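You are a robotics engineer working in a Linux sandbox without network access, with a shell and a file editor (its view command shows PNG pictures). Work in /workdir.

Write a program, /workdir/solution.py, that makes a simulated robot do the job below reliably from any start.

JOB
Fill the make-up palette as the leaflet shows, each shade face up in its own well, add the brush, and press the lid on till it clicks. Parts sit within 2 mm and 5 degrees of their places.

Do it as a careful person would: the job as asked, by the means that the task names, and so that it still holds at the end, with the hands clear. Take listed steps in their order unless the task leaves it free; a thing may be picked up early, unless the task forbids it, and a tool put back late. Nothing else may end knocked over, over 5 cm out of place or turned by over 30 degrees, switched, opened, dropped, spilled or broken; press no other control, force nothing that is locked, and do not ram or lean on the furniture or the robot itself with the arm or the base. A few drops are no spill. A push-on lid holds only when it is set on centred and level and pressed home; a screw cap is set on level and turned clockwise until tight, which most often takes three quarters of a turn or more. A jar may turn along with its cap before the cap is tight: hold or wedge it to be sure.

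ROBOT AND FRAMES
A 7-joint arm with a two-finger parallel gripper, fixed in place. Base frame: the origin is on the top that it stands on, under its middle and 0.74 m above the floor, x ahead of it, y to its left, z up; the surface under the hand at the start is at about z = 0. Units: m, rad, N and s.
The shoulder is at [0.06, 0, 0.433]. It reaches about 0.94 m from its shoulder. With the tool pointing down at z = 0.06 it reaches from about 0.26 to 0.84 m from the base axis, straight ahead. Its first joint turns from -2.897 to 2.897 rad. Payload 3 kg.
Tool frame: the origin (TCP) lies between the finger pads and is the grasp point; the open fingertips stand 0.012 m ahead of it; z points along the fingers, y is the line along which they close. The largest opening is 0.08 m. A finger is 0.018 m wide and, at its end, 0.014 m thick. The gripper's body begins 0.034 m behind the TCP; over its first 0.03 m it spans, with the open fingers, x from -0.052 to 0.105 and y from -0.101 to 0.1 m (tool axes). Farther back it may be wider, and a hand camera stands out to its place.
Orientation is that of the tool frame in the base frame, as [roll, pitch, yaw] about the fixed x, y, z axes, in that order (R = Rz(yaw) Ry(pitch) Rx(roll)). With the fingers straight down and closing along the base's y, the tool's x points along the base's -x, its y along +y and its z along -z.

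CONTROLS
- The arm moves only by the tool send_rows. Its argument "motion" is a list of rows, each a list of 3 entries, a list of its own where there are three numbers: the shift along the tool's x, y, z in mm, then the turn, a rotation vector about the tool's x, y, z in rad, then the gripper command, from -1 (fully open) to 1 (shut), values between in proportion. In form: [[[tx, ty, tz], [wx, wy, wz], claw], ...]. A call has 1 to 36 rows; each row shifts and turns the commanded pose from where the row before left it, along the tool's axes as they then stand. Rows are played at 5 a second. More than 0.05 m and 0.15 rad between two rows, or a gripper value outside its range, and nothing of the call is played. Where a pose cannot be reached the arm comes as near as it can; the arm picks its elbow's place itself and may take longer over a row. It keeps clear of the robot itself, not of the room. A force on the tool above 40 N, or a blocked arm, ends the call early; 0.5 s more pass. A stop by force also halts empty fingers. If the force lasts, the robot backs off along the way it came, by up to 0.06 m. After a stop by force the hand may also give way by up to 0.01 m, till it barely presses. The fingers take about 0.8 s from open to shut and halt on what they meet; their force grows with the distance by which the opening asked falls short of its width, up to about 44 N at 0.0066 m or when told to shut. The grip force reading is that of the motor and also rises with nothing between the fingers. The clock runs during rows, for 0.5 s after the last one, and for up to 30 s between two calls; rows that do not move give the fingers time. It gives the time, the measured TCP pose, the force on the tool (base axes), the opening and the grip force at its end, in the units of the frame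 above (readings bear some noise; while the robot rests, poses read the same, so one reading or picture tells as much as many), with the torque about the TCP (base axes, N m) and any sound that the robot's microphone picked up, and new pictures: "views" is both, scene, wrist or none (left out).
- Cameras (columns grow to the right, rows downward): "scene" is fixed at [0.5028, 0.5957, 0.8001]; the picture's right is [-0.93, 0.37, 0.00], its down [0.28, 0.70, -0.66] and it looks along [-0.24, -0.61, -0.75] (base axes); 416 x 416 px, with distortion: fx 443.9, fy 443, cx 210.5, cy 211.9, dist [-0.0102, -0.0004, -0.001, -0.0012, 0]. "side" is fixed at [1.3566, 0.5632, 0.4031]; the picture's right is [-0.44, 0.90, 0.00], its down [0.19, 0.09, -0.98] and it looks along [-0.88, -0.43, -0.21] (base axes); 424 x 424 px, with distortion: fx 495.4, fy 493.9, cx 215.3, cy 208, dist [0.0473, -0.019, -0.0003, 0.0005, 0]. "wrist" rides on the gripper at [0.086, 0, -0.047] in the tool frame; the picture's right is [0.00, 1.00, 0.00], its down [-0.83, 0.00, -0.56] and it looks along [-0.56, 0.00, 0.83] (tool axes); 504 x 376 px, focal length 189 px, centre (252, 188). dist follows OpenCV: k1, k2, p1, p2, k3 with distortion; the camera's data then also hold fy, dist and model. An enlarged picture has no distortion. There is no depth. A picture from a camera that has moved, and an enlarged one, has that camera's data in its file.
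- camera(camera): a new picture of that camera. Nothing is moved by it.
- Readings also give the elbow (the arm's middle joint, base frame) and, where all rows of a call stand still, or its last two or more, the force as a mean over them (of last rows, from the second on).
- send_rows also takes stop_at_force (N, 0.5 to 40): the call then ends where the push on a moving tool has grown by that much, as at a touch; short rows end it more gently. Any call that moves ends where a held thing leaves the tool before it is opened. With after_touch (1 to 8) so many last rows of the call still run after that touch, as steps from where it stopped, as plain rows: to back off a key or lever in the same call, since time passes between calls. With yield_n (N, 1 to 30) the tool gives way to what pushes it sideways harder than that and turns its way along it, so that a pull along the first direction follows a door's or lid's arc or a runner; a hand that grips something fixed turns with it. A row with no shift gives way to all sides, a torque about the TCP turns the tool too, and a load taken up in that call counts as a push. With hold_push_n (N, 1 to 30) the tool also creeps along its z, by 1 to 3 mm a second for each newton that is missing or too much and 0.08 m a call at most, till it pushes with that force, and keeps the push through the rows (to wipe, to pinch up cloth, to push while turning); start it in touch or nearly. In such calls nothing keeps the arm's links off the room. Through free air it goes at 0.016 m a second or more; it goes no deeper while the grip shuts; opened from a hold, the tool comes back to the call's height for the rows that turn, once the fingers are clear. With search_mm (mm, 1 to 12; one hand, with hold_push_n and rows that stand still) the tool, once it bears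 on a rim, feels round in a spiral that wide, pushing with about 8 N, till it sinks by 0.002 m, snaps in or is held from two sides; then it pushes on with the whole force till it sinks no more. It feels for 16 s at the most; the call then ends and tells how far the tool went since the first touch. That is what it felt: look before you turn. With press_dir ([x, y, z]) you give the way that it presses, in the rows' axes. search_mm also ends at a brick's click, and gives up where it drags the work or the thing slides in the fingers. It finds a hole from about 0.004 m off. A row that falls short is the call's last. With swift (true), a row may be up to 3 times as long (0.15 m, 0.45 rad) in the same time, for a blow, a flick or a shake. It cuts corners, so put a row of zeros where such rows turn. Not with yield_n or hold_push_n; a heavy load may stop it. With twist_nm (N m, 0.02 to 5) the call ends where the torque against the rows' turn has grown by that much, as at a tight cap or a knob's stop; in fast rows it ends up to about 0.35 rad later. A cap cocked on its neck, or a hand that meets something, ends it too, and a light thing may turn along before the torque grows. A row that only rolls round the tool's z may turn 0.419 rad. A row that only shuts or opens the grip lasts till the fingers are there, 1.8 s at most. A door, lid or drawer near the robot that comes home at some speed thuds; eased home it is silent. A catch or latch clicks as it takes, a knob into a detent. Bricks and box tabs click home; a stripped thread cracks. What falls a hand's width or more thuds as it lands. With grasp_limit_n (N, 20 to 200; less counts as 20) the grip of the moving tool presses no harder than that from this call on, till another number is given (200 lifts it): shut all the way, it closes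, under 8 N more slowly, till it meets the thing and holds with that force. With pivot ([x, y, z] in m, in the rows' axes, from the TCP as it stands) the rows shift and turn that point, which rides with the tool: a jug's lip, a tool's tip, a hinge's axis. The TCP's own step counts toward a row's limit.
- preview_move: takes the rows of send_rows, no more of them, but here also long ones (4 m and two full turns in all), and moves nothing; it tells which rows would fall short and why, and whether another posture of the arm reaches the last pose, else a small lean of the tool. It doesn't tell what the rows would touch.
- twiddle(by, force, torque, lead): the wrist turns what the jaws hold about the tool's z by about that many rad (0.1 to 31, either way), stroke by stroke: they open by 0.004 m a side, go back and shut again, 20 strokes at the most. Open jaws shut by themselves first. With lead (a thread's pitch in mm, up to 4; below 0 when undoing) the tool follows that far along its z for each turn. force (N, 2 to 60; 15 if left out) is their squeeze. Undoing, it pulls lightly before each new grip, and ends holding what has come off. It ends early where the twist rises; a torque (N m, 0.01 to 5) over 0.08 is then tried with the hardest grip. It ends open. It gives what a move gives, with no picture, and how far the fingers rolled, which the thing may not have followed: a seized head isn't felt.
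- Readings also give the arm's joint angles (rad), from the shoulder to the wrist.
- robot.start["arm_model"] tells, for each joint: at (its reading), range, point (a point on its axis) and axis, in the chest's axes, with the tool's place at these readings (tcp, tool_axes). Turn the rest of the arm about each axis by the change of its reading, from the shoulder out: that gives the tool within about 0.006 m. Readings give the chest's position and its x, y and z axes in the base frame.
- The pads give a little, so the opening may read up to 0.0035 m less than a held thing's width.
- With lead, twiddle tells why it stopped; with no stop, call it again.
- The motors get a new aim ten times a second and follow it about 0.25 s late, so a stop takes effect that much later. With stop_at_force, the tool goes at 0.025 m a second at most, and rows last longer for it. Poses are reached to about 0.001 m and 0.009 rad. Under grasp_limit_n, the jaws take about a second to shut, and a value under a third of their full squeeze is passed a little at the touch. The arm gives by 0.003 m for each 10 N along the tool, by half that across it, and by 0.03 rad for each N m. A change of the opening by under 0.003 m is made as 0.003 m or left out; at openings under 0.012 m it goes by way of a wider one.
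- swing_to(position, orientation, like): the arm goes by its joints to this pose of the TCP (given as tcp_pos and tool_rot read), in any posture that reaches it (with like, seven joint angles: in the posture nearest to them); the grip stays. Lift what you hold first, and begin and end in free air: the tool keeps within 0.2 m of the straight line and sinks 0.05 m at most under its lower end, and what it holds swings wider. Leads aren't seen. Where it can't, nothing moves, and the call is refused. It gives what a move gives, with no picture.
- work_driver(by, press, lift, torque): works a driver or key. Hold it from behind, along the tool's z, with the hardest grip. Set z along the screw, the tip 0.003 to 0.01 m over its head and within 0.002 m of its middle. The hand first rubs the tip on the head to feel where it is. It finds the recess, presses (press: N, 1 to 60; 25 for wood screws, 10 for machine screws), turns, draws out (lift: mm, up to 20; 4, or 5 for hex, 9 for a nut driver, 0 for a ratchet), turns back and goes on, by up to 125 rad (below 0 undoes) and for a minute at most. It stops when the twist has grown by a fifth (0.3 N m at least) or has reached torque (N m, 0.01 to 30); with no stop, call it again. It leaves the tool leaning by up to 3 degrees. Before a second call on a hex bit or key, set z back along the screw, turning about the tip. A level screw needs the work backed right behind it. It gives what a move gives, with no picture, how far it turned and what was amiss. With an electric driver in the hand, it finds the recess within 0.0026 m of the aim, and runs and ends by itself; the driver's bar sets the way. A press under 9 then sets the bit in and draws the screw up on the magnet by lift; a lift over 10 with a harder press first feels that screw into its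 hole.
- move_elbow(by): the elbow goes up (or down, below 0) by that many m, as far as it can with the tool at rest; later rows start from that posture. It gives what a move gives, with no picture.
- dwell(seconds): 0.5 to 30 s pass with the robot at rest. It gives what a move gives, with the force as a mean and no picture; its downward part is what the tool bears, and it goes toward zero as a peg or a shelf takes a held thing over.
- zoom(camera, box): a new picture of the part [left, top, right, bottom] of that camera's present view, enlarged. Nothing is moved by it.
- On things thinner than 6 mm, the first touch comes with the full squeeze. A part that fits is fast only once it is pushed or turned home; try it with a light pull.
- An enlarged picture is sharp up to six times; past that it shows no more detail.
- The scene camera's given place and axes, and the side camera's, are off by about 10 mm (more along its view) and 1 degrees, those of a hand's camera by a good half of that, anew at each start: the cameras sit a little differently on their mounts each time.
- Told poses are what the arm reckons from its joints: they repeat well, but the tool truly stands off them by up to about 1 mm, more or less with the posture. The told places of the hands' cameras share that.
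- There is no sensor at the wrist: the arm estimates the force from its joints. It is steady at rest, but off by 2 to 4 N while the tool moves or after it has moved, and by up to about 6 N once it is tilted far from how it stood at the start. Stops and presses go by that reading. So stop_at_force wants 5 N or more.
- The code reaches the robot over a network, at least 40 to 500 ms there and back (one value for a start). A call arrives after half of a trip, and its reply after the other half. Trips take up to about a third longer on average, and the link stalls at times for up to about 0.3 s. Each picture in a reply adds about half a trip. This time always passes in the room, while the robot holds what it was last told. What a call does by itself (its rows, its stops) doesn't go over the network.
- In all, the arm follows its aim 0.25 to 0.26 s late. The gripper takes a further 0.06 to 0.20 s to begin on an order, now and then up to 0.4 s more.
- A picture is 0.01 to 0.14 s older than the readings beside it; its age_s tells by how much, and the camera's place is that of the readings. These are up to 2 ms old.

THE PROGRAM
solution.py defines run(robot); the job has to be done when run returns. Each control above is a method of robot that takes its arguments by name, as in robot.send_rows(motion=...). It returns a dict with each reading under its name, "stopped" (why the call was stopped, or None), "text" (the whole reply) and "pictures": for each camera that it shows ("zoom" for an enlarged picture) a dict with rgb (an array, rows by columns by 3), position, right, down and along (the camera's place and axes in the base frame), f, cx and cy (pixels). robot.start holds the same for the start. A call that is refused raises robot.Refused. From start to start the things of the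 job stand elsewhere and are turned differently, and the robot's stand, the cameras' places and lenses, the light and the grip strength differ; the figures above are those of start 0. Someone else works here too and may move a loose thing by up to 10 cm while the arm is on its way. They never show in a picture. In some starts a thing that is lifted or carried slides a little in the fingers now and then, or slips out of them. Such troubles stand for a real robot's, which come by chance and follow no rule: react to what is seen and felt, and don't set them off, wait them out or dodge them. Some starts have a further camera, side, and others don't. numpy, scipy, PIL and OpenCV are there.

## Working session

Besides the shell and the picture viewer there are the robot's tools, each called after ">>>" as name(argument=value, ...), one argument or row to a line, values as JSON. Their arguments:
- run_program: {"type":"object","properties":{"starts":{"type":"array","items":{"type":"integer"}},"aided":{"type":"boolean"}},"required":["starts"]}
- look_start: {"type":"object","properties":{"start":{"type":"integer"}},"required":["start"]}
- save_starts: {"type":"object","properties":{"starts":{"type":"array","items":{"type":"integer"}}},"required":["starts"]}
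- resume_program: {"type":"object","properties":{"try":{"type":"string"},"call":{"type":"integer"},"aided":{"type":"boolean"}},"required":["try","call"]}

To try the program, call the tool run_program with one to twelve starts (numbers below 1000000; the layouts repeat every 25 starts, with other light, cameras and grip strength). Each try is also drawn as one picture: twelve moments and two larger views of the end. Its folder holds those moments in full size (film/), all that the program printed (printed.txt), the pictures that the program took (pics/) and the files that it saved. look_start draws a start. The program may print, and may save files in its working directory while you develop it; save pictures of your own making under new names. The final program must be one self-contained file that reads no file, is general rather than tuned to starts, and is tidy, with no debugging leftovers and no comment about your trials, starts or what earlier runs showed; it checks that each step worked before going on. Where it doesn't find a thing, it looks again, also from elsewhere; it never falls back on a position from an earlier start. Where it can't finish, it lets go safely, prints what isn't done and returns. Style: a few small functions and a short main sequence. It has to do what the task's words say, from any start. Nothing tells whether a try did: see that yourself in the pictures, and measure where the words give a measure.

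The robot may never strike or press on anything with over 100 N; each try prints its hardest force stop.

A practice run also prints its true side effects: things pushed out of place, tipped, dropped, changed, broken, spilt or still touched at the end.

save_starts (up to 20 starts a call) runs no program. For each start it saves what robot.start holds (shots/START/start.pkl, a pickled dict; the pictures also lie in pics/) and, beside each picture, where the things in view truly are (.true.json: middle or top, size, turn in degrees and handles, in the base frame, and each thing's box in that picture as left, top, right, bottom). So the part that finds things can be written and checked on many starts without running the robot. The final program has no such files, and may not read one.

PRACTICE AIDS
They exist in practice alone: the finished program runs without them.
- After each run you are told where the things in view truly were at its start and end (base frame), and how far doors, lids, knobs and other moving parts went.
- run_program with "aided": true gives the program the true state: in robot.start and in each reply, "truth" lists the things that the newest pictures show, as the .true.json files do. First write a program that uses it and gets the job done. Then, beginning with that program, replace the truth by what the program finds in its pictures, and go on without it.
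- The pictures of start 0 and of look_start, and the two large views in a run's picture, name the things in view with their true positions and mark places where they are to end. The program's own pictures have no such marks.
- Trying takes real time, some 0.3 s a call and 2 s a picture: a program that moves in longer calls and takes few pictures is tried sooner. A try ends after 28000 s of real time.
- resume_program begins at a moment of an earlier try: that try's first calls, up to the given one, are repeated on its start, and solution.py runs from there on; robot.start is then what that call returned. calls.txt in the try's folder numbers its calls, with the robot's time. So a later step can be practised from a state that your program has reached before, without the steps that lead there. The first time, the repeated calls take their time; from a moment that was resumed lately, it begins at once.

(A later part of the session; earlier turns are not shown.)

```bash
cd /workdir; awk '/== brush/{p=1} p' runs/021_start7/log.txt | grep -v "seated\|confirm\|shade" | cut -c1-260 | head -75
```

```text
== brush None
  plan brush cost 0.9879 slant 20.0 hold [7.0, 0.0, 10.0] lean 20.0 open 0.026 free 3.4366
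   visit [-0.0522, 0.1172, 0.0875] ok
      q [-1.29, 0.614, 0.466, 2.775, -0.426, -0.222, -1.133]
  [pic 88] brush t 598.0 cpu 80.8
   pregrasp [-0.2794, -1.1292, 0.0] [-0.0, -0.0, 0.0021] 0.8536
   at grip [-0.6278, -0.0061, -0.1855] [0.0049, 0.0039, 0.0036] [1.0, 1.5, -0.9]
   shut 0.0106 26.5 0.012 [1.4, 1.4, -1.0] [-0.5876, -0.2255, -0.2011]
   visit [0.097, -0.0027, 0.084] ok
      q [-1.723, 0.445, 0.489, 2.854, -1.042, 0.415, -2.529]
  [pic 89] brush t 610.8 cpu 80.9
   wells [-0.1881, -0.0655, 0.5906] [-0.0, 0.0, 0.007] 0.7731
   in hand [-0.673, -0.998, 0.6895] [0.3038, 0.567, -0.1106] 0.7474 [np.float64(0.67), np.float64(0.28), np.float64(0.56), np.float64(0.55)]
      hold [6.4107, -0.9261, 10.0673] slide 0.8813
   in [-0.0789, 0.2718, -0.2486] [0.2, 1.4, -0.8] depth -4.5659
  [pic 90] brush t 615.9 cpu 82.1
   in hand [0.6865, 1.1051, -0.5385] [-0.1289, 0.0197, 0.0485] 0.7573 [np.float64(0.68), np.float64(0.31), np.float64(0.42), np.float64(0.45)]
      hold [6.4777, 0.0966, 9.9123] slide 0.9436
   opened 0.0177 [0.2, 1.4, -0.7]
  [pic 91] brush t 620.6 cpu 83.3
   visit [-0.0416, 0.0165, 0.1718] ok
      q [-0.918, 0.065, 0.656, 2.841, -0.557, 0.778, -0.188]
  [pic 92] check t 626.4 cpu 83.3
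   wells [-0.2924, 0.1158, -0.0262] [-0.0, 0.0, 0.0068] 0.743
== lid None
  plan lid cost 0.3986 slant 10.0 hold [0.0, 0.0, 10.0] lean 10.0 open 0.036 free 4.4676
   visit [0.2956, 0.1179, 0.11] ok
      q [-1.562, 0.426, 0.129, 2.515, -0.527, 0.368, -0.349]
  [pic 93] lid t 634.5 cpu 86.0
   pregrasp [0.3357, -0.4172, -0.0] [-0.0, 0.0, 0.0009] 0.6042
   at grip [0.3573, 0.1396, -0.3913] [0.0035, -0.0005, 0.0005] [0.5, 2.7, 0.8]
   shut 0.0208 27.2 0.022 [-0.4, 2.6, 1.6] [0.3227, 0.138, -0.1946]
      no clear route 0.02 -0.0051
   visit [-0.0005, 0.0019, 0.0936] no
      no clear route 0.02 -0.0051
   visit [0.0005, -0.0019, 0.0936] no
      no clear route 0.02 -0.0051
   visit [-0.0005, 0.0019, 0.0936] no
      no clear route 0.02 -0.0051
   visit [0.0005, -0.0019, 0.0936] no
TROUBLE lid there was no way to its place
== lid lid
      no clear route 0.02 -0.0051
   visit [-0.0005, 0.0019, 0.0936] no
      no clear route 0.02 -0.0051
   visit [0.0005, -0.0019, 0.0936] no
      no clear route 0.02 -0.0051
   visit [-0.0005, 0.0019, 0.0936] no
      no clear route 0.02 -0.0051
   visit [0.0005, -0.0019, 0.0936] no
TROUBLE lid there was no way to its place
  [pic 94] lid t 642.1 cpu 86.1
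   in hand [-1.1356, -0.0, 0.9784] [0.0455, 0.1074, 0.008] 0.8238 [np.float64(0.74), np.float64(0.75), np.float64(0.73), np.float64(0.72)]
      hold [0.3401, 0.0126, 10.0821] slide 0.2598
   visit [0.32, 0.0421, 0.0861] ok
      q [-1.613, 0.452, -0.005, 2.615, -0.572, 0.23, -0.269]
   down [0.0144, -0.2696, -0.5346] 0.117 [-0.6, 1.4, 0.3]
   opened 0.0338 [0.5, 1.5, 1.1]
   visit [0.3307, -0.0136, 0.2173] ok
      q [-1.913, -0.117, 0.234, 2.902, 0.075, 0.353, -1.141]
  [pic 95] lid t 653.1 cpu 87.0
  inspect lid [0.32, 0.0397, 0.0457] -> [0.3202, 0.0398, 0.0455] 0.2625 0.8447
   visit [0.2658, 0.0386, 0.2171] ok
      q [-1.988, -0.159, 0.604, 2.923, 0.25, 0.361, 0.738]
  [pic 96] lid t 657.7 cpu 87.4
     2nd [0.3195, 0.0404, 0.0454] 0.2606 0.7023
FOUND lid [0.3195, 0.0404, 0.046] 0.0 164.8257
== lid None
  plan lid cost 0.4253 slant 20.0 hold [-4.0, 0.0, 10.0] lean 20.0 open 0.036 free 4.4105
   visit [0.3103, 0.0564, 0.1084] ok
      q [-2.093, 0.466, 0.543, 2.543, -1.152, 0.634, -0.229]
  [pic 97] lid t 666.6 cpu 90.2
   pregrasp [0.3074, -0.3998, -0.0] [0.0, 0.0, 0.0006] 0.6876
   at grip [0.0711, 0.0246, -0.0434] [0.002, 0.0021, -0.0011] [-0.9, 0.3, 1.2]
   shut 0.021 27.0 0.022 [-0.7, -0.1, 1.4] [0.1278, -0.0016, 0.0835]
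```

```bash
cd /workdir; ls; wc -l src/*; cat src/a_core.py src/d_room.py
```

```text
__pycache__
build.sh
log.txt
pics
runs
shots
solution.py
src
start0
tmp
  387 src/a_core.py
  112 src/b_vision.py
  121 src/c_parts.py
  190 src/d_room.py
   37 src/dev.py
   79 src/e_case.py
  201 src/f_find.py
  160 src/g_plan.py
  219 src/h_steps.py
   85 src/z_main.py
 1591 total
"""Fills the make-up palette as its leaflet shows, adds the brush and presses the lid on.

Places are given in the case's frame: origin on the table under the middle of the case,
x toward the brush slot, y toward the leaflet, z up. Units are m and rad.
"""
from contextlib import suppress
from copy import copy
from dataclasses import dataclass, field
from functools import cache
from itertools import product

import cv2
import numpy as np
from scipy.ndimage import map_coordinates, maximum_filter
from scipy.optimize import least_squares
from scipy.spatial.transform import Rotation

AHEAD, LEFT, UP = np.eye(3)

# The work place.
BOARD = (-0.365, 0.365, -0.130, 0.210)
BOARD_TOP, CASE_TOP = 0.018, 0.032
CASE = (-0.117, 0.117, -0.074, 0.074)

# The leaflet's steps in their order, each with the middle of its well.
PLAN = {
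    "white": (-0.085, 0.044), "gold": (-0.041, 0.044), "orange": (0.003, 0.044),
    "pink": (-0.085, 0.0), "purple": (-0.041, 0.0), "brown": (0.003, 0.0),
    "teal": (-0.085, -0.044), "blue": (-0.041, -0.044), "black": (0.003, -0.044),
    "berry": (0.055, 0.033), "peach": (0.055, -0.033), "brush": (0.097, 0.0),
}
BLUSHERS = ("berry", "peach")
WELL_RADIUS, SQUARE_WELL, SLOT = 0.01535, 0.02347, (0.0066, 0.0569)

# The robot, in its base frame, and its hand, in the tool frame.
SHOULDER = np.array([0.06, 0.0, 0.433])
FINGERTIP = 0.012


class Trouble(Exception):
    """A step did not work; the text says why."""


# ---------------------------------------------------------------- geometry

def turn(vector):
    return Rotation.from_rotvec(vector).as_matrix()


def turn_between(start, end):
    """The rotation vector, in the axes of start, that leads to end."""
    return Rotation.from_matrix(start.T @ end).as_rotvec()


def unit(v):
    return v / (np.linalg.norm(v, axis=-1, keepdims=True) + 1e-12)


def tipping(a, b):
    """The shortest rotation vector that takes direction a to direction b."""
    axis = np.cross(a, b)
    if np.linalg.norm(axis) < 1e-9:
        axis = np.array([1e-9, 0.0, 0.0])
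    return np.arctan2(np.linalg.norm(axis), a @ b) * axis / np.linalg.norm(axis)


def wrap(angle, middle=0.0, period=2 * np.pi):
    return middle + (angle - middle + period / 2) % period - period / 2


def angle(a, b):
    return np.arccos(np.clip(a @ b, -1, 1))


def heading(v):
    return np.arctan2(v[1], v[0])


def tool_axes(yaw, pitch=0.0, roll=0.0):
    """Fingers down and the camera looking toward yaw; a positive pitch raises the camera."""
    return turn(yaw * UP) @ np.diag([-1.0, 1, -1]) @ turn([0, pitch, 0]) @ turn([roll, 0, 0])


@dataclass
class Pose:
    p: np.ndarray
    R: np.ndarray = field(default_factory=lambda: np.eye(3))

    def __call__(self, points):
        return np.asarray(points) @ self.R.T + self.p

    def __mul__(self, other):
        if isinstance(other, Solid):
            return Solid(self * other.pose, other.half, other.round)
        return Pose(self(other.p), self.R @ other.R)

    @property
    def inverse(self):
        return Pose(-self.R.T @ self.p, self.R.T)

    @property
    def tilt(self):
        return np.arccos(np.clip(self.R[2, 2], -1, 1))

    def moved(self, shift, spin=(0.0, 0.0, 0.0)):
        return Pose(self.p + shift, turn(spin) @ self.R)


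@dataclass
class Solid:
    """A box, or a cylinder about its z, with these half sizes."""
    pose: Pose
    half: np.ndarray
    round: bool = False

    def distance(self, points):
        x, y, z = np.abs((points - self.pose.p) @ self.pose.R).T
        if self.round:
            x, y = np.hypot(x, y), 0 * y
        q = np.array([x - self.half[0], y - self.half[1], z - self.half[2]])
        return np.sqrt(np.square(np.maximum(q, 0)).sum(0)) + np.minimum(q.max(0), 0)

    def reach(self, direction):
        """How far it reaches in a direction."""
        own = np.abs(direction @ self.pose.R) * self.half
        return self.pose.p @ direction + own[2] + (np.hypot(*own[:2]) if self.round else own[:2].sum())

    def hides(self, points, eye):
        start = self.pose.inverse(eye)
        ray = self.pose.inverse(points) - start + 1e-12
        a, b = (-self.half - start) / ray, (self.half - start) / ray
        enters, leaves = np.minimum(a, b).max(-1), np.maximum(a, b).min(-1)
        return (enters > 0) & (enters < np.minimum(leaves, 1))


def box(x, y, z):
    """The solid that spans these ranges."""
    ranges = np.sort([x, y, z])
    return Solid(Pose(ranges.mean(1)), np.ptp(ranges, axis=1) / 2)


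def disc(radius, half_height):
    return Solid(Pose(np.zeros(3)), np.array([radius, radius, half_height]), round=True)


def ring(radius, z=0.0, count=48):
    """Points of a circle and their outward directions."""
    a = np.linspace(0, 2 * np.pi, count, endpoint=False)
    out = np.c_[np.cos(a), np.sin(a), 0 * a]
    return out * radius + z * UP, out


def frame(half_x, half_y, z=0.0, gap=0.003, trim=0.002):
    """Points along the sides of a rectangle and their outward directions."""
    points, out = [], []
    for (across, along), axis, sign in product([(half_x, half_y)], (0, 1), (-1, 1)):
        if axis:
            across, along = along, across
        t = np.linspace(trim - along, along - trim, max(int(2 * along / gap), 4))
        side = np.zeros((len(t), 3))
        side[:, axis], side[:, 1 - axis], side[:, 2] = sign * across, t, z
        points.append(side)
        out.append(np.tile(sign * np.eye(3)[axis], (len(t), 1)))
    return np.vstack(points), np.vstack(out)


def block(x, y, z, gap=1.0):
    """A grid of points that fills the box with these ranges."""
    ticks = [np.linspace(*r, int(abs(r[1] - r[0]) / gap) + 2) for r in (x, y, z)]
    return np.stack(np.meshgrid(*ticks), -1).reshape(-1, 3)


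# ---------------------------------------------------------------- pictures

class Picture:
    """A picture with the pose of its camera (right, down, along)."""

    def __init__(self, data, camera):
        self.rgb, self.camera = data["rgb"], camera
        self.f, self.centre = data["f"], np.array([data["cx"], data["cy"]]) - 0.5
        self.size = np.array(self.rgb.shape[1::-1])
        self.smooth = cv2.GaussianBlur(self.rgb.astype(np.float32), (0, 0), 0.8)
        self.in_the_way = []

    def project(self, points, camera=None):
        q = (camera or self.camera).inverse(points)
        return self.f * q[..., :2] / np.maximum(q[..., 2:], 1e-3) + self.centre

    def on_plane(self, pixels, z):
        rays = np.insert((np.asarray(pixels) - self.centre) / self.f, 2, 1.0, axis=-1)
        rays = rays @ self.camera.R.T
        return self.camera.p + rays * (z - self.camera.p[2]) / rays[..., 2:]

    def shows(self, points, margin=3):
        pixels = self.project(points)
        seen = np.all((pixels > margin) & (pixels < self.size - 1 - margin), axis=-1)
        for solid in self.in_the_way:
            seen &= ~solid.hides(points, self.camera.p)
        return seen

    def colours(self, pixels):
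        at = [pixels[..., 1], pixels[..., 0]]
        return np.stack([map_coordinates(self.smooth[..., k], at, order=1, mode="nearest")
                         for k in range(self.smooth.shape[2])], -1)

    def behind(self, *solids):
        """The same picture with more things in the way."""
        other = copy(self)
        other.in_the_way = [*self.in_the_way, *solids]
        return other

    def weighed(self, known, seen, spread):
        """Weighs a point as known, to within spread, against the point as seen, with little sense of depth."""
        ray, prior = unit(known - self.camera.p), np.diag(np.square(spread))
        noise = 0.0002 ** 2 * np.eye(3) + 0.002 ** 2 * np.outer(ray, ray)
        return known + prior @ np.linalg.solve(prior + noise, seen - known)

    def seen_from(self, frame):
        """The same picture with its camera given in another frame."""
        other = copy(self)
        other.camera = frame.inverse * self.camera
        other.in_the_way = [frame.inverse * solid for solid in self.in_the_way]
        return other

    def yellowness(self):
        """The same picture with one channel in which gold stands out."""
        other = copy(self)
        other.smooth = np.maximum(20 + 100 * np.log((self.smooth[..., 1:2] + 8) / (self.smooth[..., 2:] + 8)), 0)
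        return other

    def from_above(self, area, z, step):
        """The plane at height z as a map (columns along x, rows along y), and what is in view."""
        x, y = np.meshgrid(np.arange(*area[:2], step), np.arange(*area[2:], step))
        points = np.dstack([x, y, 0 * x + z])
        pixels = self.project(points).astype(np.float32)
        flat = cv2.remap(self.smooth, pixels, None, cv2.INTER_LINEAR, borderMode=cv2.BORDER_REPLICATE)
        return flat.reshape(*x.shape, -1), self.shows(points)


def told_camera(data):
    axes = np.c_[data["right"], data["down"], data["along"]]
    return Pose(np.array(data["position"], float), Rotation.from_matrix(axes).as_matrix())


def told_tool(reply):
    return Pose(np.array(reply["tcp_pos"]), Rotation.from_euler("xyz", reply["tool_rot"]).as_matrix())


# ---------------------------------------------------------------- the arm

def rows_along(poses, claw):
    return [[list(a.R.T @ (b.p - a.p) * 1000), list(turn_between(a.R, b.R)), float(claw)]
            for a, b in zip(poses, poses[1:])]


def straight(a, b, step=0.04, step_turn=0.13):
    """The poses after a on the straight way to b."""
    spin = turn_between(a.R, b.R)
    count = int(max(np.linalg.norm(b.p - a.p) / step, np.linalg.norm(spin) / step_turn)) + 1
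    return [Pose(a.p + (b.p - a.p) * t, a.R @ turn(spin * t)) for t in np.arange(1, count + 1) / count]


def to_polar(pose):
    """Bearing, radius, height, yaw and lean of a tool pose as seen from the shoulder."""
    offset = pose.p - SHOULDER
    R = turn(-heading(offset) * UP) @ pose.R
    lean = tipping(-UP, R[:, 2])
    yaw = wrap(heading(-(turn(-lean) @ R)[:, 0]), np.pi / 4)
    return np.array([heading(offset), np.hypot(*offset[:2]), pose.p[2], yaw, *lean[:2]])


def from_polar(values):
    bearing, radius, z, yaw, *lean = values
    swing = turn(bearing * UP)
    return Pose(swing @ [radius, 0, z] + [SHOULDER[0], 0, 0], swing @ turn([*lean, 0]) @ tool_axes(yaw))


class Arm:
    """The robot, moved and asked for pictures in the case's frame."""

    def __init__(self, robot):
        self.robot, self.reply, self.claw = robot, robot.start, -1.0
        self.base, self.heard = Pose(np.zeros(3)), ""
        self.lens = robot.start["pictures"]["wrist"]
        self.told_mount = told_tool(robot.start).inverse * told_camera(self.lens)
        self.mount_error = Pose(np.zeros(3))
        self.commanded = told_tool(robot.start)

    @property
    def pose(self):
        return self.base * told_tool(self.reply)

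    @property
    def mount(self):
        return self.told_mount * self.mount_error

    @property
    def opening(self):
        return self.reply["opening"]

    def send(self, rows, **options):
        """Plays the rows and notes what was heard; returns why they were stopped, or None."""
        for first in range(0, len(rows), 36):
            self.reply = self.robot.send_rows(motion=rows[first:first + 36], **options)
            self.heard += str(self.reply.get("heard", ""))
            log_reply(self.reply)
            if self.reply["stopped"]:
                break
        return self.reply["stopped"]

    def follow(self, poses, **options):
        """Moves through the poses. Rows start from the commanded pose, which the arm reaches only roughly."""
        stopped = self.send(rows_along([self.base * self.commanded, *poses], self.claw), **options)
        self.commanded = self.base.inverse * poses[-1]
        self.catch_up(bool(stopped))
        return stopped

    def catch_up(self, fully=True):
        """Draws the commanded pose toward the measured one; all the way if they are far apart."""
        measured = told_tool(self.reply)
        shift, spin = measured.p - self.commanded.p, self.commanded.R @ turn_between(self.commanded.R, measured.R)
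        share = 1.0 if fully or np.linalg.norm(shift) + 0.05 * np.linalg.norm(spin) > 0.002 else 0.25
        self.commanded = self.commanded.moved(share * shift, share * spin)

    def go(self, goal, step=0.03, **options):
        return self.follow(straight(self.pose, goal, step), **options)

    def set_jaws(self, opening, **options):
        self.claw = float(np.clip(1 - opening / 0.04, -1, 1))
        self.follow([self.base * self.commanded] * 2, **options)

    def press_down(self, force):
        self.follow([self.base * self.commanded] * 8, hold_push_n=force, press_dir=list(-self.pose.R[2]))
        self.catch_up()

    @property
    def twisted(self):
        """Whether the elbow has swung far to the side."""
        return abs(self.reply["joint angles"][2]) > 0.8

    def untwist(self):
        """Swings the elbow back to the top, with the tool where it is."""
        bearing, _, _, yaw, *_ = to_polar(told_tool(self.reply))
        log('   untwist', np.array(self.reply["joint angles"]), self.reply["t"])
        with suppress(self.robot.Refused):
            self.reply = self.robot.swing_to(position=list(self.reply["tcp_pos"]), orientation=list(self.reply["tool_rot"]),
                                             like=[bearing, 0.0, 0.0, 2.5, 0.0, 0.6, -yaw])
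        self.catch_up()
        log('        ->', np.array(self.reply["joint angles"]), self.reply["t"], self.reply["stopped"])

    def route(self, goal, height):
        """The poses of a way to goal that swings round the robot at that height or above."""
        ends = [to_polar(self.base.inverse * pose) for pose in (self.pose, goal)]
        raised = [np.array(end) for end in ends]
        if np.linalg.norm(goal.p - self.pose.p) + 0.1 * abs(ends[0][3] - ends[1][3]) > 0.03:
            for values in raised:
                nearest = 0.33 + 0.2 * max(-values[5], 0)
                values[1:3] = np.clip(values[1], nearest, 0.72), max(values[2], height)
        stops, poses = [ends[0], *raised, ends[1]], []
        for a, b in zip(stops, stops[1:]):
            d = np.abs(b - a)
            shift = np.linalg.norm([d[0] * max(a[1], b[1]), d[1], d[2]])
            spin = np.hypot(abs((b - a)[[0, 3]].sum()), np.hypot(*d[4:]) + d[0] * np.hypot(*a[4:]))
            count = int(np.ceil(max(shift / 0.04, spin / 0.115) - 1e-6))
            poses += [self.base * from_polar(a + (b - a) * (k + 1) / count) for k in range(count)]
        return poses or [goal]

    def can_follow(self, poses):
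        stride = len(poses) // 34 + 1
        kept = poses[::-1][::stride][::-1]
        reply = self.robot.preview_move(motion=rows_along([self.pose, *kept], self.claw))
        log_preview(reply)
        return "fall short" not in reply["text"]

    def picture(self, at=None, zoom=1.0):
        """A picture by the hand's camera, enlarged round the point at."""
        if at is None:
            data = self.robot.camera(camera="wrist")["pictures"]["wrist"]
        else:
            whole = Picture(self.lens, self.pose * self.mount)
            half = whole.size / zoom / 2
            middle = np.clip(whole.project(at), half, whole.size - half)
            box = [float(v) for v in (*(middle - half), *(middle + half))]
            data = self.robot.zoom(camera="wrist", box=box)["pictures"]["zoom"]
        return Picture(data, self.base * told_camera(data) * self.mount_error)


# ---------------------------------------------------------------- moving clear of things

FIXTURES = [
    box((-2, 2), (-2, 2), (-1, 0)),
    box(BOARD[:2], BOARD[2:], (0, BOARD_TOP)),
    box(CASE[:2], CASE[2:], (0, CASE_TOP)),
    box((-0.0705, 0.0705), (-0.0815, 0.0815), (0, 0.026)),
    box((-0.1245, 0.1245), (-0.045, 0.045), (0, 0.026)),
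    box((-0.039, -0.031), (0.126, 0.153), (0, 0.026)),
    box((0.031, 0.039), (0.126, 0.153), (0, 0.026)),
]
LEAFLET = Pose(np.array([0, 0.226, 0]), turn([0.95, 0, 0])) * box((-0.3, 0.26), (0, 0.335), (-0.1, 0))
WALL, SHELF = box((-2, 2), (0.41, 1), (0, 2)), box((-2, 2), (0.18, 1), (0.62, 2))
CLUTTER = [box((-1, -0.435), (-0.16, 0.1), (0, 0.03)), box((-1, -0.48), (-0.16, 0.1), (0, 0.07))]
ROBOT = [box((-0.2, 0.153), (-0.132, 0.132), (0.065, 0.1)), Pose(np.array([0.06, 0, 0.35])) * disc(0.1, 0.25),
         disc(0.12, 0.065)]

# The hand's body, its camera and its flange, with a margin.
HAND_BODY = np.vstack([
    block((-0.021, 0.021), (-0.103, 0.103), (-0.0325, -0.0325), 0.015),
    block((-0.033, 0.033), (-0.103, 0.103), (-0.1, -0.055), 0.024),
    block((-0.0535, -0.04), (-0.02, 0.02), (-0.098, -0.056), 0.021),
    block((0.04, 0.1065), (-0.02, 0.02), (-0.07, -0.036), 0.021),
    *[ring(0.053, z, 16)[0] for z in (-0.11, -0.15, -0.2)],
])


def backed(tool, distance):
    return tool.moved(-distance * tool.R[:, 2])


def raised(tool, height):
    return tool.moved(height * UP)


def fingers(opening, margin=0.0):
    """The pads and the links behind them, in the tool frame."""
    return [box((-wide - margin, wide + margin), (side * (opening / 2 - margin), side * (opening / 2 + thick + margin)),
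                (back, front + margin))
            for side in (-1, 1) for wide, thick, back, front in ((0.009, 0.014, -0.006, FINGERTIP),
                                                                 (0.011, 0.026, -0.034, -0.006))]


def points_of(solids, gap):
    points = []
    for solid in solids:
        grid = block(*np.c_[-solid.half, solid.half], gap)
        if solid.round:
            grid[:, :2] /= np.maximum(np.hypot(*grid.T[:2]) / solid.half[0], 1)[:, None]
        points.append(solid.pose(grid))
    return np.vstack(points)


@cache
def hand_points(opening):
    return np.vstack([points_of(fingers(opening), 0.008), HAND_BODY])


class Room:
    """The arm, the parts that are known and what else stands in the way."""

    def __init__(self, robot):
        self.arm, self.parts, self.case_colour = Arm(robot), [], None
        self.held = None  # the part in the hand, with its pose in the tool frame
        self.failed = []  # tool poses that did not work
        self.case_shift = Pose(np.zeros(3))  # the case has some play between its guides

    def named(self, name):
        return next((part for part in self.parts if part.name == name), None)

    def solids(self, without=None):
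        return [*FIXTURES, LEAFLET, WALL, *CLUTTER, *[self.arm.base * solid for solid in ROBOT],
                *[solid for part in self.parts if part is not without for solid in part.solids]]

    def screens(self):
        """The fixed things that may hide a part."""
        return [Pose(-0.003 * UP) * FIXTURES[1], LEAFLET, *[self.arm.base * solid for solid in ROBOT]]

    def wrist(self, tool):
        """About where the arm's last bend lies."""
        along = tool.R[:, 2]
        top = tool.p - 0.207 * along
        toward_elbow = (self.arm.base(SHOULDER) - top) / 2 + 0.25 * UP
        return top + 0.088 * unit(toward_elbow - toward_elbow @ along * along)

    def strain(self, tool):
        """How awkward a pose is for the arm, from 0 to infinite."""
        shoulder, wrist = self.arm.base(SHOULDER), self.wrist(tool)
        outward = tool.p - 0.207 * tool.R[:, 2] - shoulder
        near, far = np.hypot(*outward[:2]), np.linalg.norm(wrist - shoulder)
        twist = abs(wrap(heading(tool.R[:, 1]) - heading(outward) - 0.75 * np.pi))
        if near < 0.185 or not 0.17 < far < 0.71 or twist > 2.7 or wrist[2] < 0.12:
            return np.inf
        excess = np.maximum([0.27 - near, 0.205 - near, 0.245 - far, far - 0.66, twist - 1.8, twist], 0)
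        return excess @ [4, 30, 15, 6, 0.3, 0.01]

    def clearance(self, tool, points, solids, enough=-np.inf):
        """How far these points of the tool and the wrist stay from the solids, up to 0.02 m."""
        points, wrist = tool(points), self.wrist(tool)
        least = min(solid.distance(wrist) for solid in (LEAFLET, WALL, SHELF)) - 0.1
        for solid in solids:
            if least > enough and np.abs(tool.p - solid.pose.p).max() < 0.2 + 2 * solid.half.max():
                least = min(least, solid.distance(points).min())
        return min(least, 0.02)

    def moving_points(self):
        """Points of the hand and of what it holds, in the tool frame."""
        held = [points_of(self.held.solids, 0.015)] if self.held else []
        return np.vstack([hand_points(self.arm.opening), *held])

    def clear_route(self, goal, onward):
        """The poses of a low way to goal that the arm can take and go on from, or None."""
        points, solids = self.moving_points(), self.solids()
        start, end = (self.clearance(pose, points, solids) for pose in (self.arm.pose, goal))
        for height in (0.08, 0.11, 0.17, 0.24, 0.32) if end > 0.001 else ():
            route = self.arm.route(goal, height)
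            if all(self.clearance(pose, points, solids) > min(start, end, 0.018) - 0.003 for pose in route):
                return route if self.arm.can_follow([*route, *onward]) else None
        log('      no clear route', start, end)
        return None

    def travel(self, goals, onward=()):
        """Goes to the first of the goals that the arm can reach; tells whether there was one."""
        for goal in goals[:12]:
            route = self.clear_route(goal, onward)
            log('   visit', goal.p, 'ok' if route else 'no')
            if route:
                stopped = self.arm.follow(route)
                log('      q', np.array(self.arm.reply["joint angles"]))
                if stopped:
                    raise Trouble(f"the arm was stopped on its way ({stopped})")
                return True
        return False

    def untwist(self):
        """Takes the hand to free air and brings the arm back to its upright posture."""
        bearing, _, _, yaw, *_ = to_polar(self.arm.base.inverse * self.arm.pose)
        if self.travel([self.arm.base * from_polar([bearing, 0.34, z, yaw, 0, 0]) for z in (0.22, 0.3)]):
            self.arm.untwist()

    def visit(self, goals, onward=()):
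        """Travels to one of the goals, from an upright posture if need be."""
        if self.arm.twisted and not self.held:
            self.untwist()
        if self.travel(goals, onward):
            return True
        if self.arm.twisted:
            self.untwist()
            return self.travel(goals, onward)
        return False

    def withdraw(self):
        """Draws the hand up and back by the way that is clearest."""
        start, points, solids, ways = self.arm.pose, self.moving_points(), self.solids(), []
        for rise in (0.025, 0.008, 0.055, 0.0):
            lifted = start.moved(rise * UP)
            ways.append([*straight(start, lifted, 0.007), *straight(lifted, backed(lifted, 0.055 - rise), 0.012)])
        self.arm.follow(min(ways, key=lambda way: round(sum(
            max(0.002 - self.clearance(pose, points, solids), 0) for pose in way[1:]), 3)))

    def picture(self, at, span):
        """A picture of about that height round a point, knowing what the hand and the robot hide."""
        arm = self.arm
        zoom = arm.lens["rgb"].shape[0] / arm.lens["f"] * np.linalg.norm(at - arm.pose(arm.mount.p)) / span
        picture = arm.picture(at, np.clip(zoom, 1, 6))
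        picture.in_the_way = [arm.pose * solid for solid in fingers(arm.opening, 0.002)] + self.screens()
        return picture

    def look(self, at, distance, span, cost):
        """A picture of a point from where cost, a function of the direction to the camera, is least."""
        arm, views = self.arm, []
        points, solids, around = hand_points(arm.opening), self.solids(), at + ring(0.02, count=12)[0]
        screens = [*self.screens(), Pose(-0.003 * UP) * FIXTURES[2]]
        for yaw, pitch in product(np.radians(range(0, 360, 20)), (-0.4, -0.2, 0.0, 0.3, 0.55)):
            axes = tool_axes(yaw, pitch)
            tool = Pose(at - axes @ arm.mount(distance * UP), axes)
            eye = tool(arm.mount.p)
            price = 3 * self.strain(tool) + cost(unit(eye - at)) + 0.06 * np.linalg.norm(turn_between(arm.pose.R, axes))
            if price < np.inf and self.clearance(tool, points, solids) > 0.015:
                hidden = np.any([solid.hides(around, eye) for solid in screens], axis=0).mean()
                views.append((price + 3 * hidden, tool))
        if not self.visit([tool for _, tool in sorted(views, key=lambda view: view[0])]):
            raise Trouble("the camera could not be brought to a view")
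        return self.picture(at, span)


def from_overhead(direction):
    return angle(direction, UP)
```

```bash
cd /workdir; cat src/c_parts.py src/g_plan.py
```

```text
# ---------------------------------------------------------------- the parts

def pan_outline(loop, face, bottom, wall):
    """The outline of a pan; its face, its bottom and the foot of its wall are each a size and a height."""
    face, bottom, (foot, out), (top, _) = loop(*face), loop(*bottom), loop(*wall), loop(wall[0], face[1])

    def outline(eye):
        facing = np.sum((eye - foot) * out, 1) > 0
        along = np.cross(UP, out[facing])
        if eye[2] > 0:
            pieces = [(face[0], np.cross(UP, face[1])), (foot[facing], along)]
        else:
            pieces = [(bottom[0], np.cross(bottom[1], UP)), (foot[facing], along), (top[facing], -along)]
        for sign in (-1, 1) if loop is ring else ():
            last = np.flatnonzero(facing & ~np.roll(facing, sign))
            pieces += [(foot[last] * t + top[last] * (1 - t), np.tile(-sign * UP, (len(last), 1)))
                       for t in (0.2, 0.4, 0.6, 0.8)]
        return tuple(np.vstack(part) for part in zip(*pieces))
    return outline


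def square(half, z):
    return frame(half, half, z)


def brush_outline(eye):
    """The brush's two sides, the ends of its ferrule and its own two ends."""
    toward = unit(eye * [0, 1, 1])
    side = np.cross(toward, AHEAD)
    pieces = [(x * AHEAD + sign * 0.006 * side, -sign * AHEAD)
              for x in np.arange(-0.052, 0.025, 0.004) for sign in (-1, 1)]
    for x, radius in ((0.0148, 0.006), (0.0373, 0.0055)):
        pieces += [(x * AHEAD + radius * (np.cos(a) * toward + np.sin(a) * side),
                    np.cos(a) * side - np.sin(a) * toward) for a in np.linspace(-0.9, 0.9, 7)]
    pieces += [(sign * 0.0562 * AHEAD + y * side, sign * side) for sign in (-1, 1) for y in (-0.001, 0.001)]
    return tuple(np.array(part) for part in zip(*pieces))


def lid_outline():
    """Both edges of the lid's gold line, about the middle of its knob."""
    inner, outer = (frame(0.1083 + d, 0.0653 + d, -0.008, gap=0.006, trim=0.004) for d in (-0.0012, 0.0012))
    return fixed_outline(inner, (outer[0], -outer[1]))


def lying(tilts, yaws, spins=(0,)):
    """The axes of a thing that is spun about its own z, tilted and turned, all in degrees."""
    return [Rotation.from_euler("ZYZ", [yaw, tilt, spin], degrees=True).as_matrix()
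            for tilt, spin in product(tilts, spins) for yaw in (yaws if tilt % 180 else [0])]


@dataclass(eq=False)
class Kind:
    """A sort of part. Its frame lies where it is gripped, with z out of its face."""
    shades: dict     # its names, each with the log ratios red / green and blue / green, against the case's
    outline: object
    solids: list     # the first is what the fingers take
    turns: range     # the turns, in degrees, that leave it as it is
    grips: list      # where the hand may take it: from which direction, in degrees, and how far off its middle
    bite: float      # how much of its height the pads must cover
    seat: float      # its height in its place
    lies: list       # the ways in which it may lie
    span: float      # how wide a picture of it has to be

    @property
    def half(self):
        return self.solids[0].half

    def width(self, hold):
        """How wide it is between the fingers."""
        return round(2 * self.solids[0].reach(hold.R[1]), 4)

    def shown_in(self, picture):
        return picture.yellowness() if self is LID else picture

    def rise(self, axes):
        """How far its middle stands over its lowest point."""
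        return max(solid.reach(-axes[2]) for solid in self.solids)


PAN = Kind(
    {"white": (-0.05, 0.02), "gold": (0.15, -0.8), "orange": (0.57, -0.56), "pink": (0.41, 0.21),
     "purple": (0.33, 0.67), "brown": (0.25, -0.18), "teal": (-1.0, 0.02), "blue": (-0.38, 0.64),
     "black": (-0.05, 0.02)},
    pan_outline(ring, (0.0142, 0.0053), (0.014, -0.0053), (0.015, -0.0043)), [disc(0.015, 0.0053)],
    turns=range(0, 360, 10), grips=[(0, 0.0)], bite=0.0048, seat=0.0323,
    lies=lying((0, 20, 40, 52, 64, 78, 90, 180), range(0, 360, 15)), span=0.034)
BLUSHER = Kind(
    {"berry": (0.94, 0.24), "peach": (0.19, -0.16)},
    pan_outline(square, (0.02225, 0.0053), (0.022, -0.0053), (0.0229, -0.0046)),
    [box((-0.023, 0.023), (-0.023, 0.023), (-0.0053, 0.0053))],
    turns=range(0, 360, 90), grips=[(0, 0.0), (0, -0.009), (0, 0.009), (45, 0.0)], bite=0.0048, seat=0.0323,
    lies=lying((0,), (), range(0, 90, 5)) + lying((20, 36), range(0, 360, 90), range(0, 90, 6)), span=0.068)
BRUSH = Kind(
    {"brush": (0.2, -0.7)}, brush_outline, [box((-0.056, 0.056), (-0.006, 0.006), (-0.006, 0.006))],
    turns=range(1), grips=list(product((0, 180), (0.0, -0.012, 0.012, -0.024, 0.024, -0.04))), bite=0.0078, seat=0.033,
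    lies=lying((0,), (), range(0, 360, 3)), span=0.12)
LID = Kind(
    {"lid": (0.2, -0.7)}, lid_outline(),
    [disc(0.011, 0.008), box((-0.1165, 0.1165), (-0.0735, 0.0735), (-0.028, -0.008))],
    turns=range(0, 360, 180), grips=list(product(range(0, 180, 15), [0.0])), bite=0.009, seat=0.054,
    lies=lying((0,), (), range(0, 180, 2)), span=0.26)
KINDS = (LID, BRUSH, BLUSHER, PAN)


@dataclass(eq=False)
class Part:
    kind: Kind
    pose: Pose
    name: object = None  # None while its face is hidden
    placed: bool = False

    @property
    def solids(self):
        return [self.pose * solid for solid in self.kind.solids]

    @property
    def goal(self):
        yaw = np.pi / 2 if self.kind is BRUSH else 0.0
        return Pose(np.array([*PLAN.get(self.name, (0, 0)), self.kind.seat]), turn(yaw * UP))


# ---------------------------------------------------------------- choosing how to grip
# A hold is the pose of a part in the tool frame.

PAD = box((-0.009, 0.009), (-1, 1), (-0.006, FINGERTIP))
RELEASE = 0.005  # how much wider than a part the fingers open to leave it in its well


def cheapest(*options):
    return min(options, key=lambda option: option[0])


def free_height(kind, hold):
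    """How far the fingertips stay above the bottom of the part that they hold."""
    side = kind.width(hold) / 2 + 0.014
    return hold.inverse(block((-0.009, 0.009), (-side, side), (FINGERTIP, FINGERTIP)))[:, 2].min() + kind.half[2]


def slant(hold):
    """The angle between the fingers and the way into the well."""
    return angle(hold.R[:, 2], -UP)


def fits_in(kind, hold):
    """Whether a part can go into its place in this hold."""
    square_on = kind.width(hold) < 2.2 * kind.half[1] and abs(hold.p[0]) < 0.018
    return square_on and slant(hold) < 0.55 and free_height(kind, hold) > 0.0018


def side_holds(kind):
    """The holds in which the pads cover enough of a part's sides, each with a cost."""
    height = np.linspace(-1, 1, 49)[:, None] * kind.half[2] * UP
    pitches = np.radians(range(-180, 180, 5) if kind in (PAN, BLUSHER) else range(-20, 45, 10))
    for (degrees, shift), pitch, aside, depth in product(kind.grips, pitches, (0, -0.004, 0.004, -0.007, 0.007),
                                                         (-0.001, 0.0, 0.001, 0.002, 0.003, 0.0045, 0.006, 0.008)):
        axes = tool_axes(np.radians(degrees), pitch).T
        hold = Pose(np.array([aside, 0, FINGERTIP - depth]) - axes @ (shift * AHEAD), axes)
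        cover = 2 * kind.half[2] * np.mean(PAD.distance(hold(height + shift * AHEAD)) < 0)
        flat_sides = kind in (BLUSHER, BRUSH) and degrees % 90 == 0
        well_inside = abs(aside) < 0.005 and depth > 0.005 * np.sin(pitch) ** 4 - 0.0011
        if cover >= kind.bite and (flat_sides or well_inside):
            cost = 120 * max(kind.bite + 0.0015 - cover, 0) + 10 * abs(shift) + 10 * abs(aside)
            if fits_in(kind, hold):
                yield cost + 0.3 * slant(hold) + 150 * max(0.005 - free_height(kind, hold), 0), hold
            else:
                yield cost + 1 + 30 * (0.008 - depth) + 20 * (kind.width(hold) - 2 * kind.half[1]), hold


@cache
def grips(kind):
    """All ways to take a part, the cheapest first: cost, opening, and the hold before and after closing."""
    found = [(cost + extra, min(kind.width(hold) + spare, 0.08), hold, hold)
             for cost, hold in side_holds(kind) for spare, extra in ((0.014, 0.0), (0.007, 0.15), (0.004, 0.6))]
    if kind is PAN:  # On its edge and with no room for a finger at its side, it is taken flat between the pads.
        for side in (-1, 1):
            hold = Pose(0.016 * UP, turn(side * np.pi / 2 * AHEAD))
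            found.append((3.0, 0.026, hold, hold))
    if kind is BRUSH:  # With no room for the hand across it, it is taken askew and swings round as the jaws shut.
        for yaw, skew, shift, pitch in product((0, np.pi), np.linspace(-1.1, 1.1, 12), np.linspace(-0.04, 0.032, 7), (0, 0.25)):
            centre = (0.009 + 0.005 * pitch) * UP - 0.012 * pitch * AHEAD
            askew, hold = (Pose(centre, tool_axes(yaw + a, pitch).T) * Pose(-shift * AHEAD) for a in (skew, 0))
            opening = (0.02 + (0.018 + 0.012 * pitch) * abs(np.sin(skew))) / np.cos(skew)
            found.append((2 + 0.5 * abs(skew) + 5 * abs(shift) + pitch, min(round(opening, 3), 0.08), askew, hold))
    return sorted(found, key=lambda grip: grip[0])


def best_tool(room, targets, hold, opening, solids, limit=np.inf, approach=backed):
    """The cheapest pose of the tool, with its cost, that has a part in this hold at one of the targets."""
    options, best, points, back = [], (limit, None), hand_points(opening), hold.inverse
    for cost, target in targets:
        tool = target * back
        if tool.R[2, 2] < -0.55 and abs(tool.R[2, 1]) < 0.5:
            again = sum(np.linalg.norm(other.p - tool.p) < 0.01 and np.trace(other.R.T @ tool.R) > 2.85
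                        for other in room.failed)
            options.append((cost + room.strain(tool) + 0.2 * angle(tool.R[:, 2], -UP) + abs(tool.R[2, 1]) + 2 * again, tool))
    for cost, tool in sorted(options, key=lambda option: option[0]):
        if cost >= best[0]:
            break
        gap = room.clearance(tool, points, solids, 0.0005)
        above = gap > 0.0005 and min(room.clearance(approach(tool, d), points, solids) for d in (0.025, 0.055))
        if above > 0.002:
            best = cheapest(best, (cost + 100 * max(0.004 - gap, 0) + 100 * max(0.006 - above, 0), tool))
    return best if best[1] else (np.inf, None)


@cache
def symmetries(kind):
    return [turn(np.radians(degrees) * UP) for degrees in kind.turns]


def alike(kind, pose):
    """The poses that a part cannot be told from, as targets."""
    return [(0.0, Pose(pose.p, pose.R @ axes)) for axes in symmetries(kind)]


def way_in(room, part, hold):
    """Cost and pose of the tool that holds a part as deep in its place as the fingers allow."""
    kind, goal = part.kind, part.goal
    if part.name is None or not fits_in(kind, hold):
        return np.inf, None
    floor = BLUSHER.seat + BLUSHER.half[2] + 0.001 if kind is BRUSH else CASE_TOP
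    lowest = max(floor + 0.001 - free_height(kind, hold) + kind.half[2], kind.seat)
    targets = alike(kind, goal.moved((lowest - kind.seat) * UP))
    return best_tool(room, targets, hold, kind.width(hold) + RELEASE, room.solids(part), approach=raised)


def free_spots(room, part):
    """A few points on the board, well within reach, with much room around them."""
    spots = block((-0.32, 0.32), (-0.09, 0.17), (0.024, 0.024), 0.02)
    space = np.min([solid.distance(spots) for solid in room.solids(part)[2:]], axis=0)
    radius = np.linalg.norm((spots - room.arm.base(SHOULDER))[:, :2], axis=1)
    merit, chosen = np.minimum(space, 0.04 + part.kind.span) - 0.5 * np.maximum(np.abs(radius - 0.46) - 0.08, 0), []
    for _ in range(3):
        chosen.append(spots[merit.argmax()])
        merit[np.linalg.norm(spots - chosen[-1], axis=1) < 0.06] = -1
    return chosen


def landing_cost(kind, tilt):
    """How far from done a part is that is let go on the board at this tilt."""
    if tilt < (0.9 if kind is PAN else 0.4):
        return 1 + 0.6 * tilt
    if kind in (PAN, BLUSHER) and abs(tilt - np.pi / 2) < 0.28:
        return 2.5 + abs(tilt - np.pi / 2)
    return 5.0 if tilt > 3 else np.inf


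def way_down(room, part, hold, spots, limit=np.inf):
    """Cost and pose of the tool that sets a part on the board, so that it will lie nearer to face up."""
    kind, targets = part.kind, []
    for pitch in np.radians((-28, -25, -20, -10, 0, 10, 20, 30, 40, 45, 50, 55)):
        lying_so = Pose(np.zeros(3), tool_axes(0, pitch) @ hold.R)
        cost, height = landing_cost(kind, lying_so.tilt), BOARD_TOP + kind.rise(lying_so.R)
        if cost < limit:
            targets += [(cost, Pose(np.array([*spot[:2], height]), yaw @ lying_so.R))
                        for yaw in symmetries(PAN)[::3] for spot in spots]
    return best_tool(room, targets, hold, kind.width(hold) + 0.012, room.solids(part), limit, raised)


def plan_grip(room, part):
    """The tool's pose, the opening and the hold with which a part is best taken."""
    kind, solids, spots, best = part.kind, room.solids(), free_spots(room, part), (np.inf, None)
    for cost, opening, before, hold in grips(kind):
        if cost + (not fits_in(kind, hold)) >= best[0]:
            continue
        taking, tool = best_tool(room, alike(kind, part.pose), before, opening, solids, best[0] - cost)
        if tool and before is not hold:
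            swept = [pose(block((-0.056, 0.056), (0, 0), (0, 0), 0.008)) for pose in straight(before, hold, 0.01)]
            tool = room.clearance(tool, np.vstack(swept), room.solids(part)) > 0.005 and tool
        if tool:
            onward = way_in(room, part, hold)[0]
            if onward == np.inf:
                onward = fits_in(kind, hold) + way_down(room, part, hold, spots, best[0] - cost - taking)[0]
            best = cheapest(best, (cost + taking + onward, (tool, opening, hold)))
    if best[1] is None:
        raise Trouble("no grip is free")
    log('  plan', part.name, 'cost', best[0], 'slant', np.degrees(slant(best[1][2])), 'hold', best[1][2].p * 1e3,
        'lean', np.degrees(angle(best[1][0].R[:, 2], -UP)), 'open', best[1][1], 'free', free_height(kind, best[1][2]) * 1e3)
    return best[1]
```

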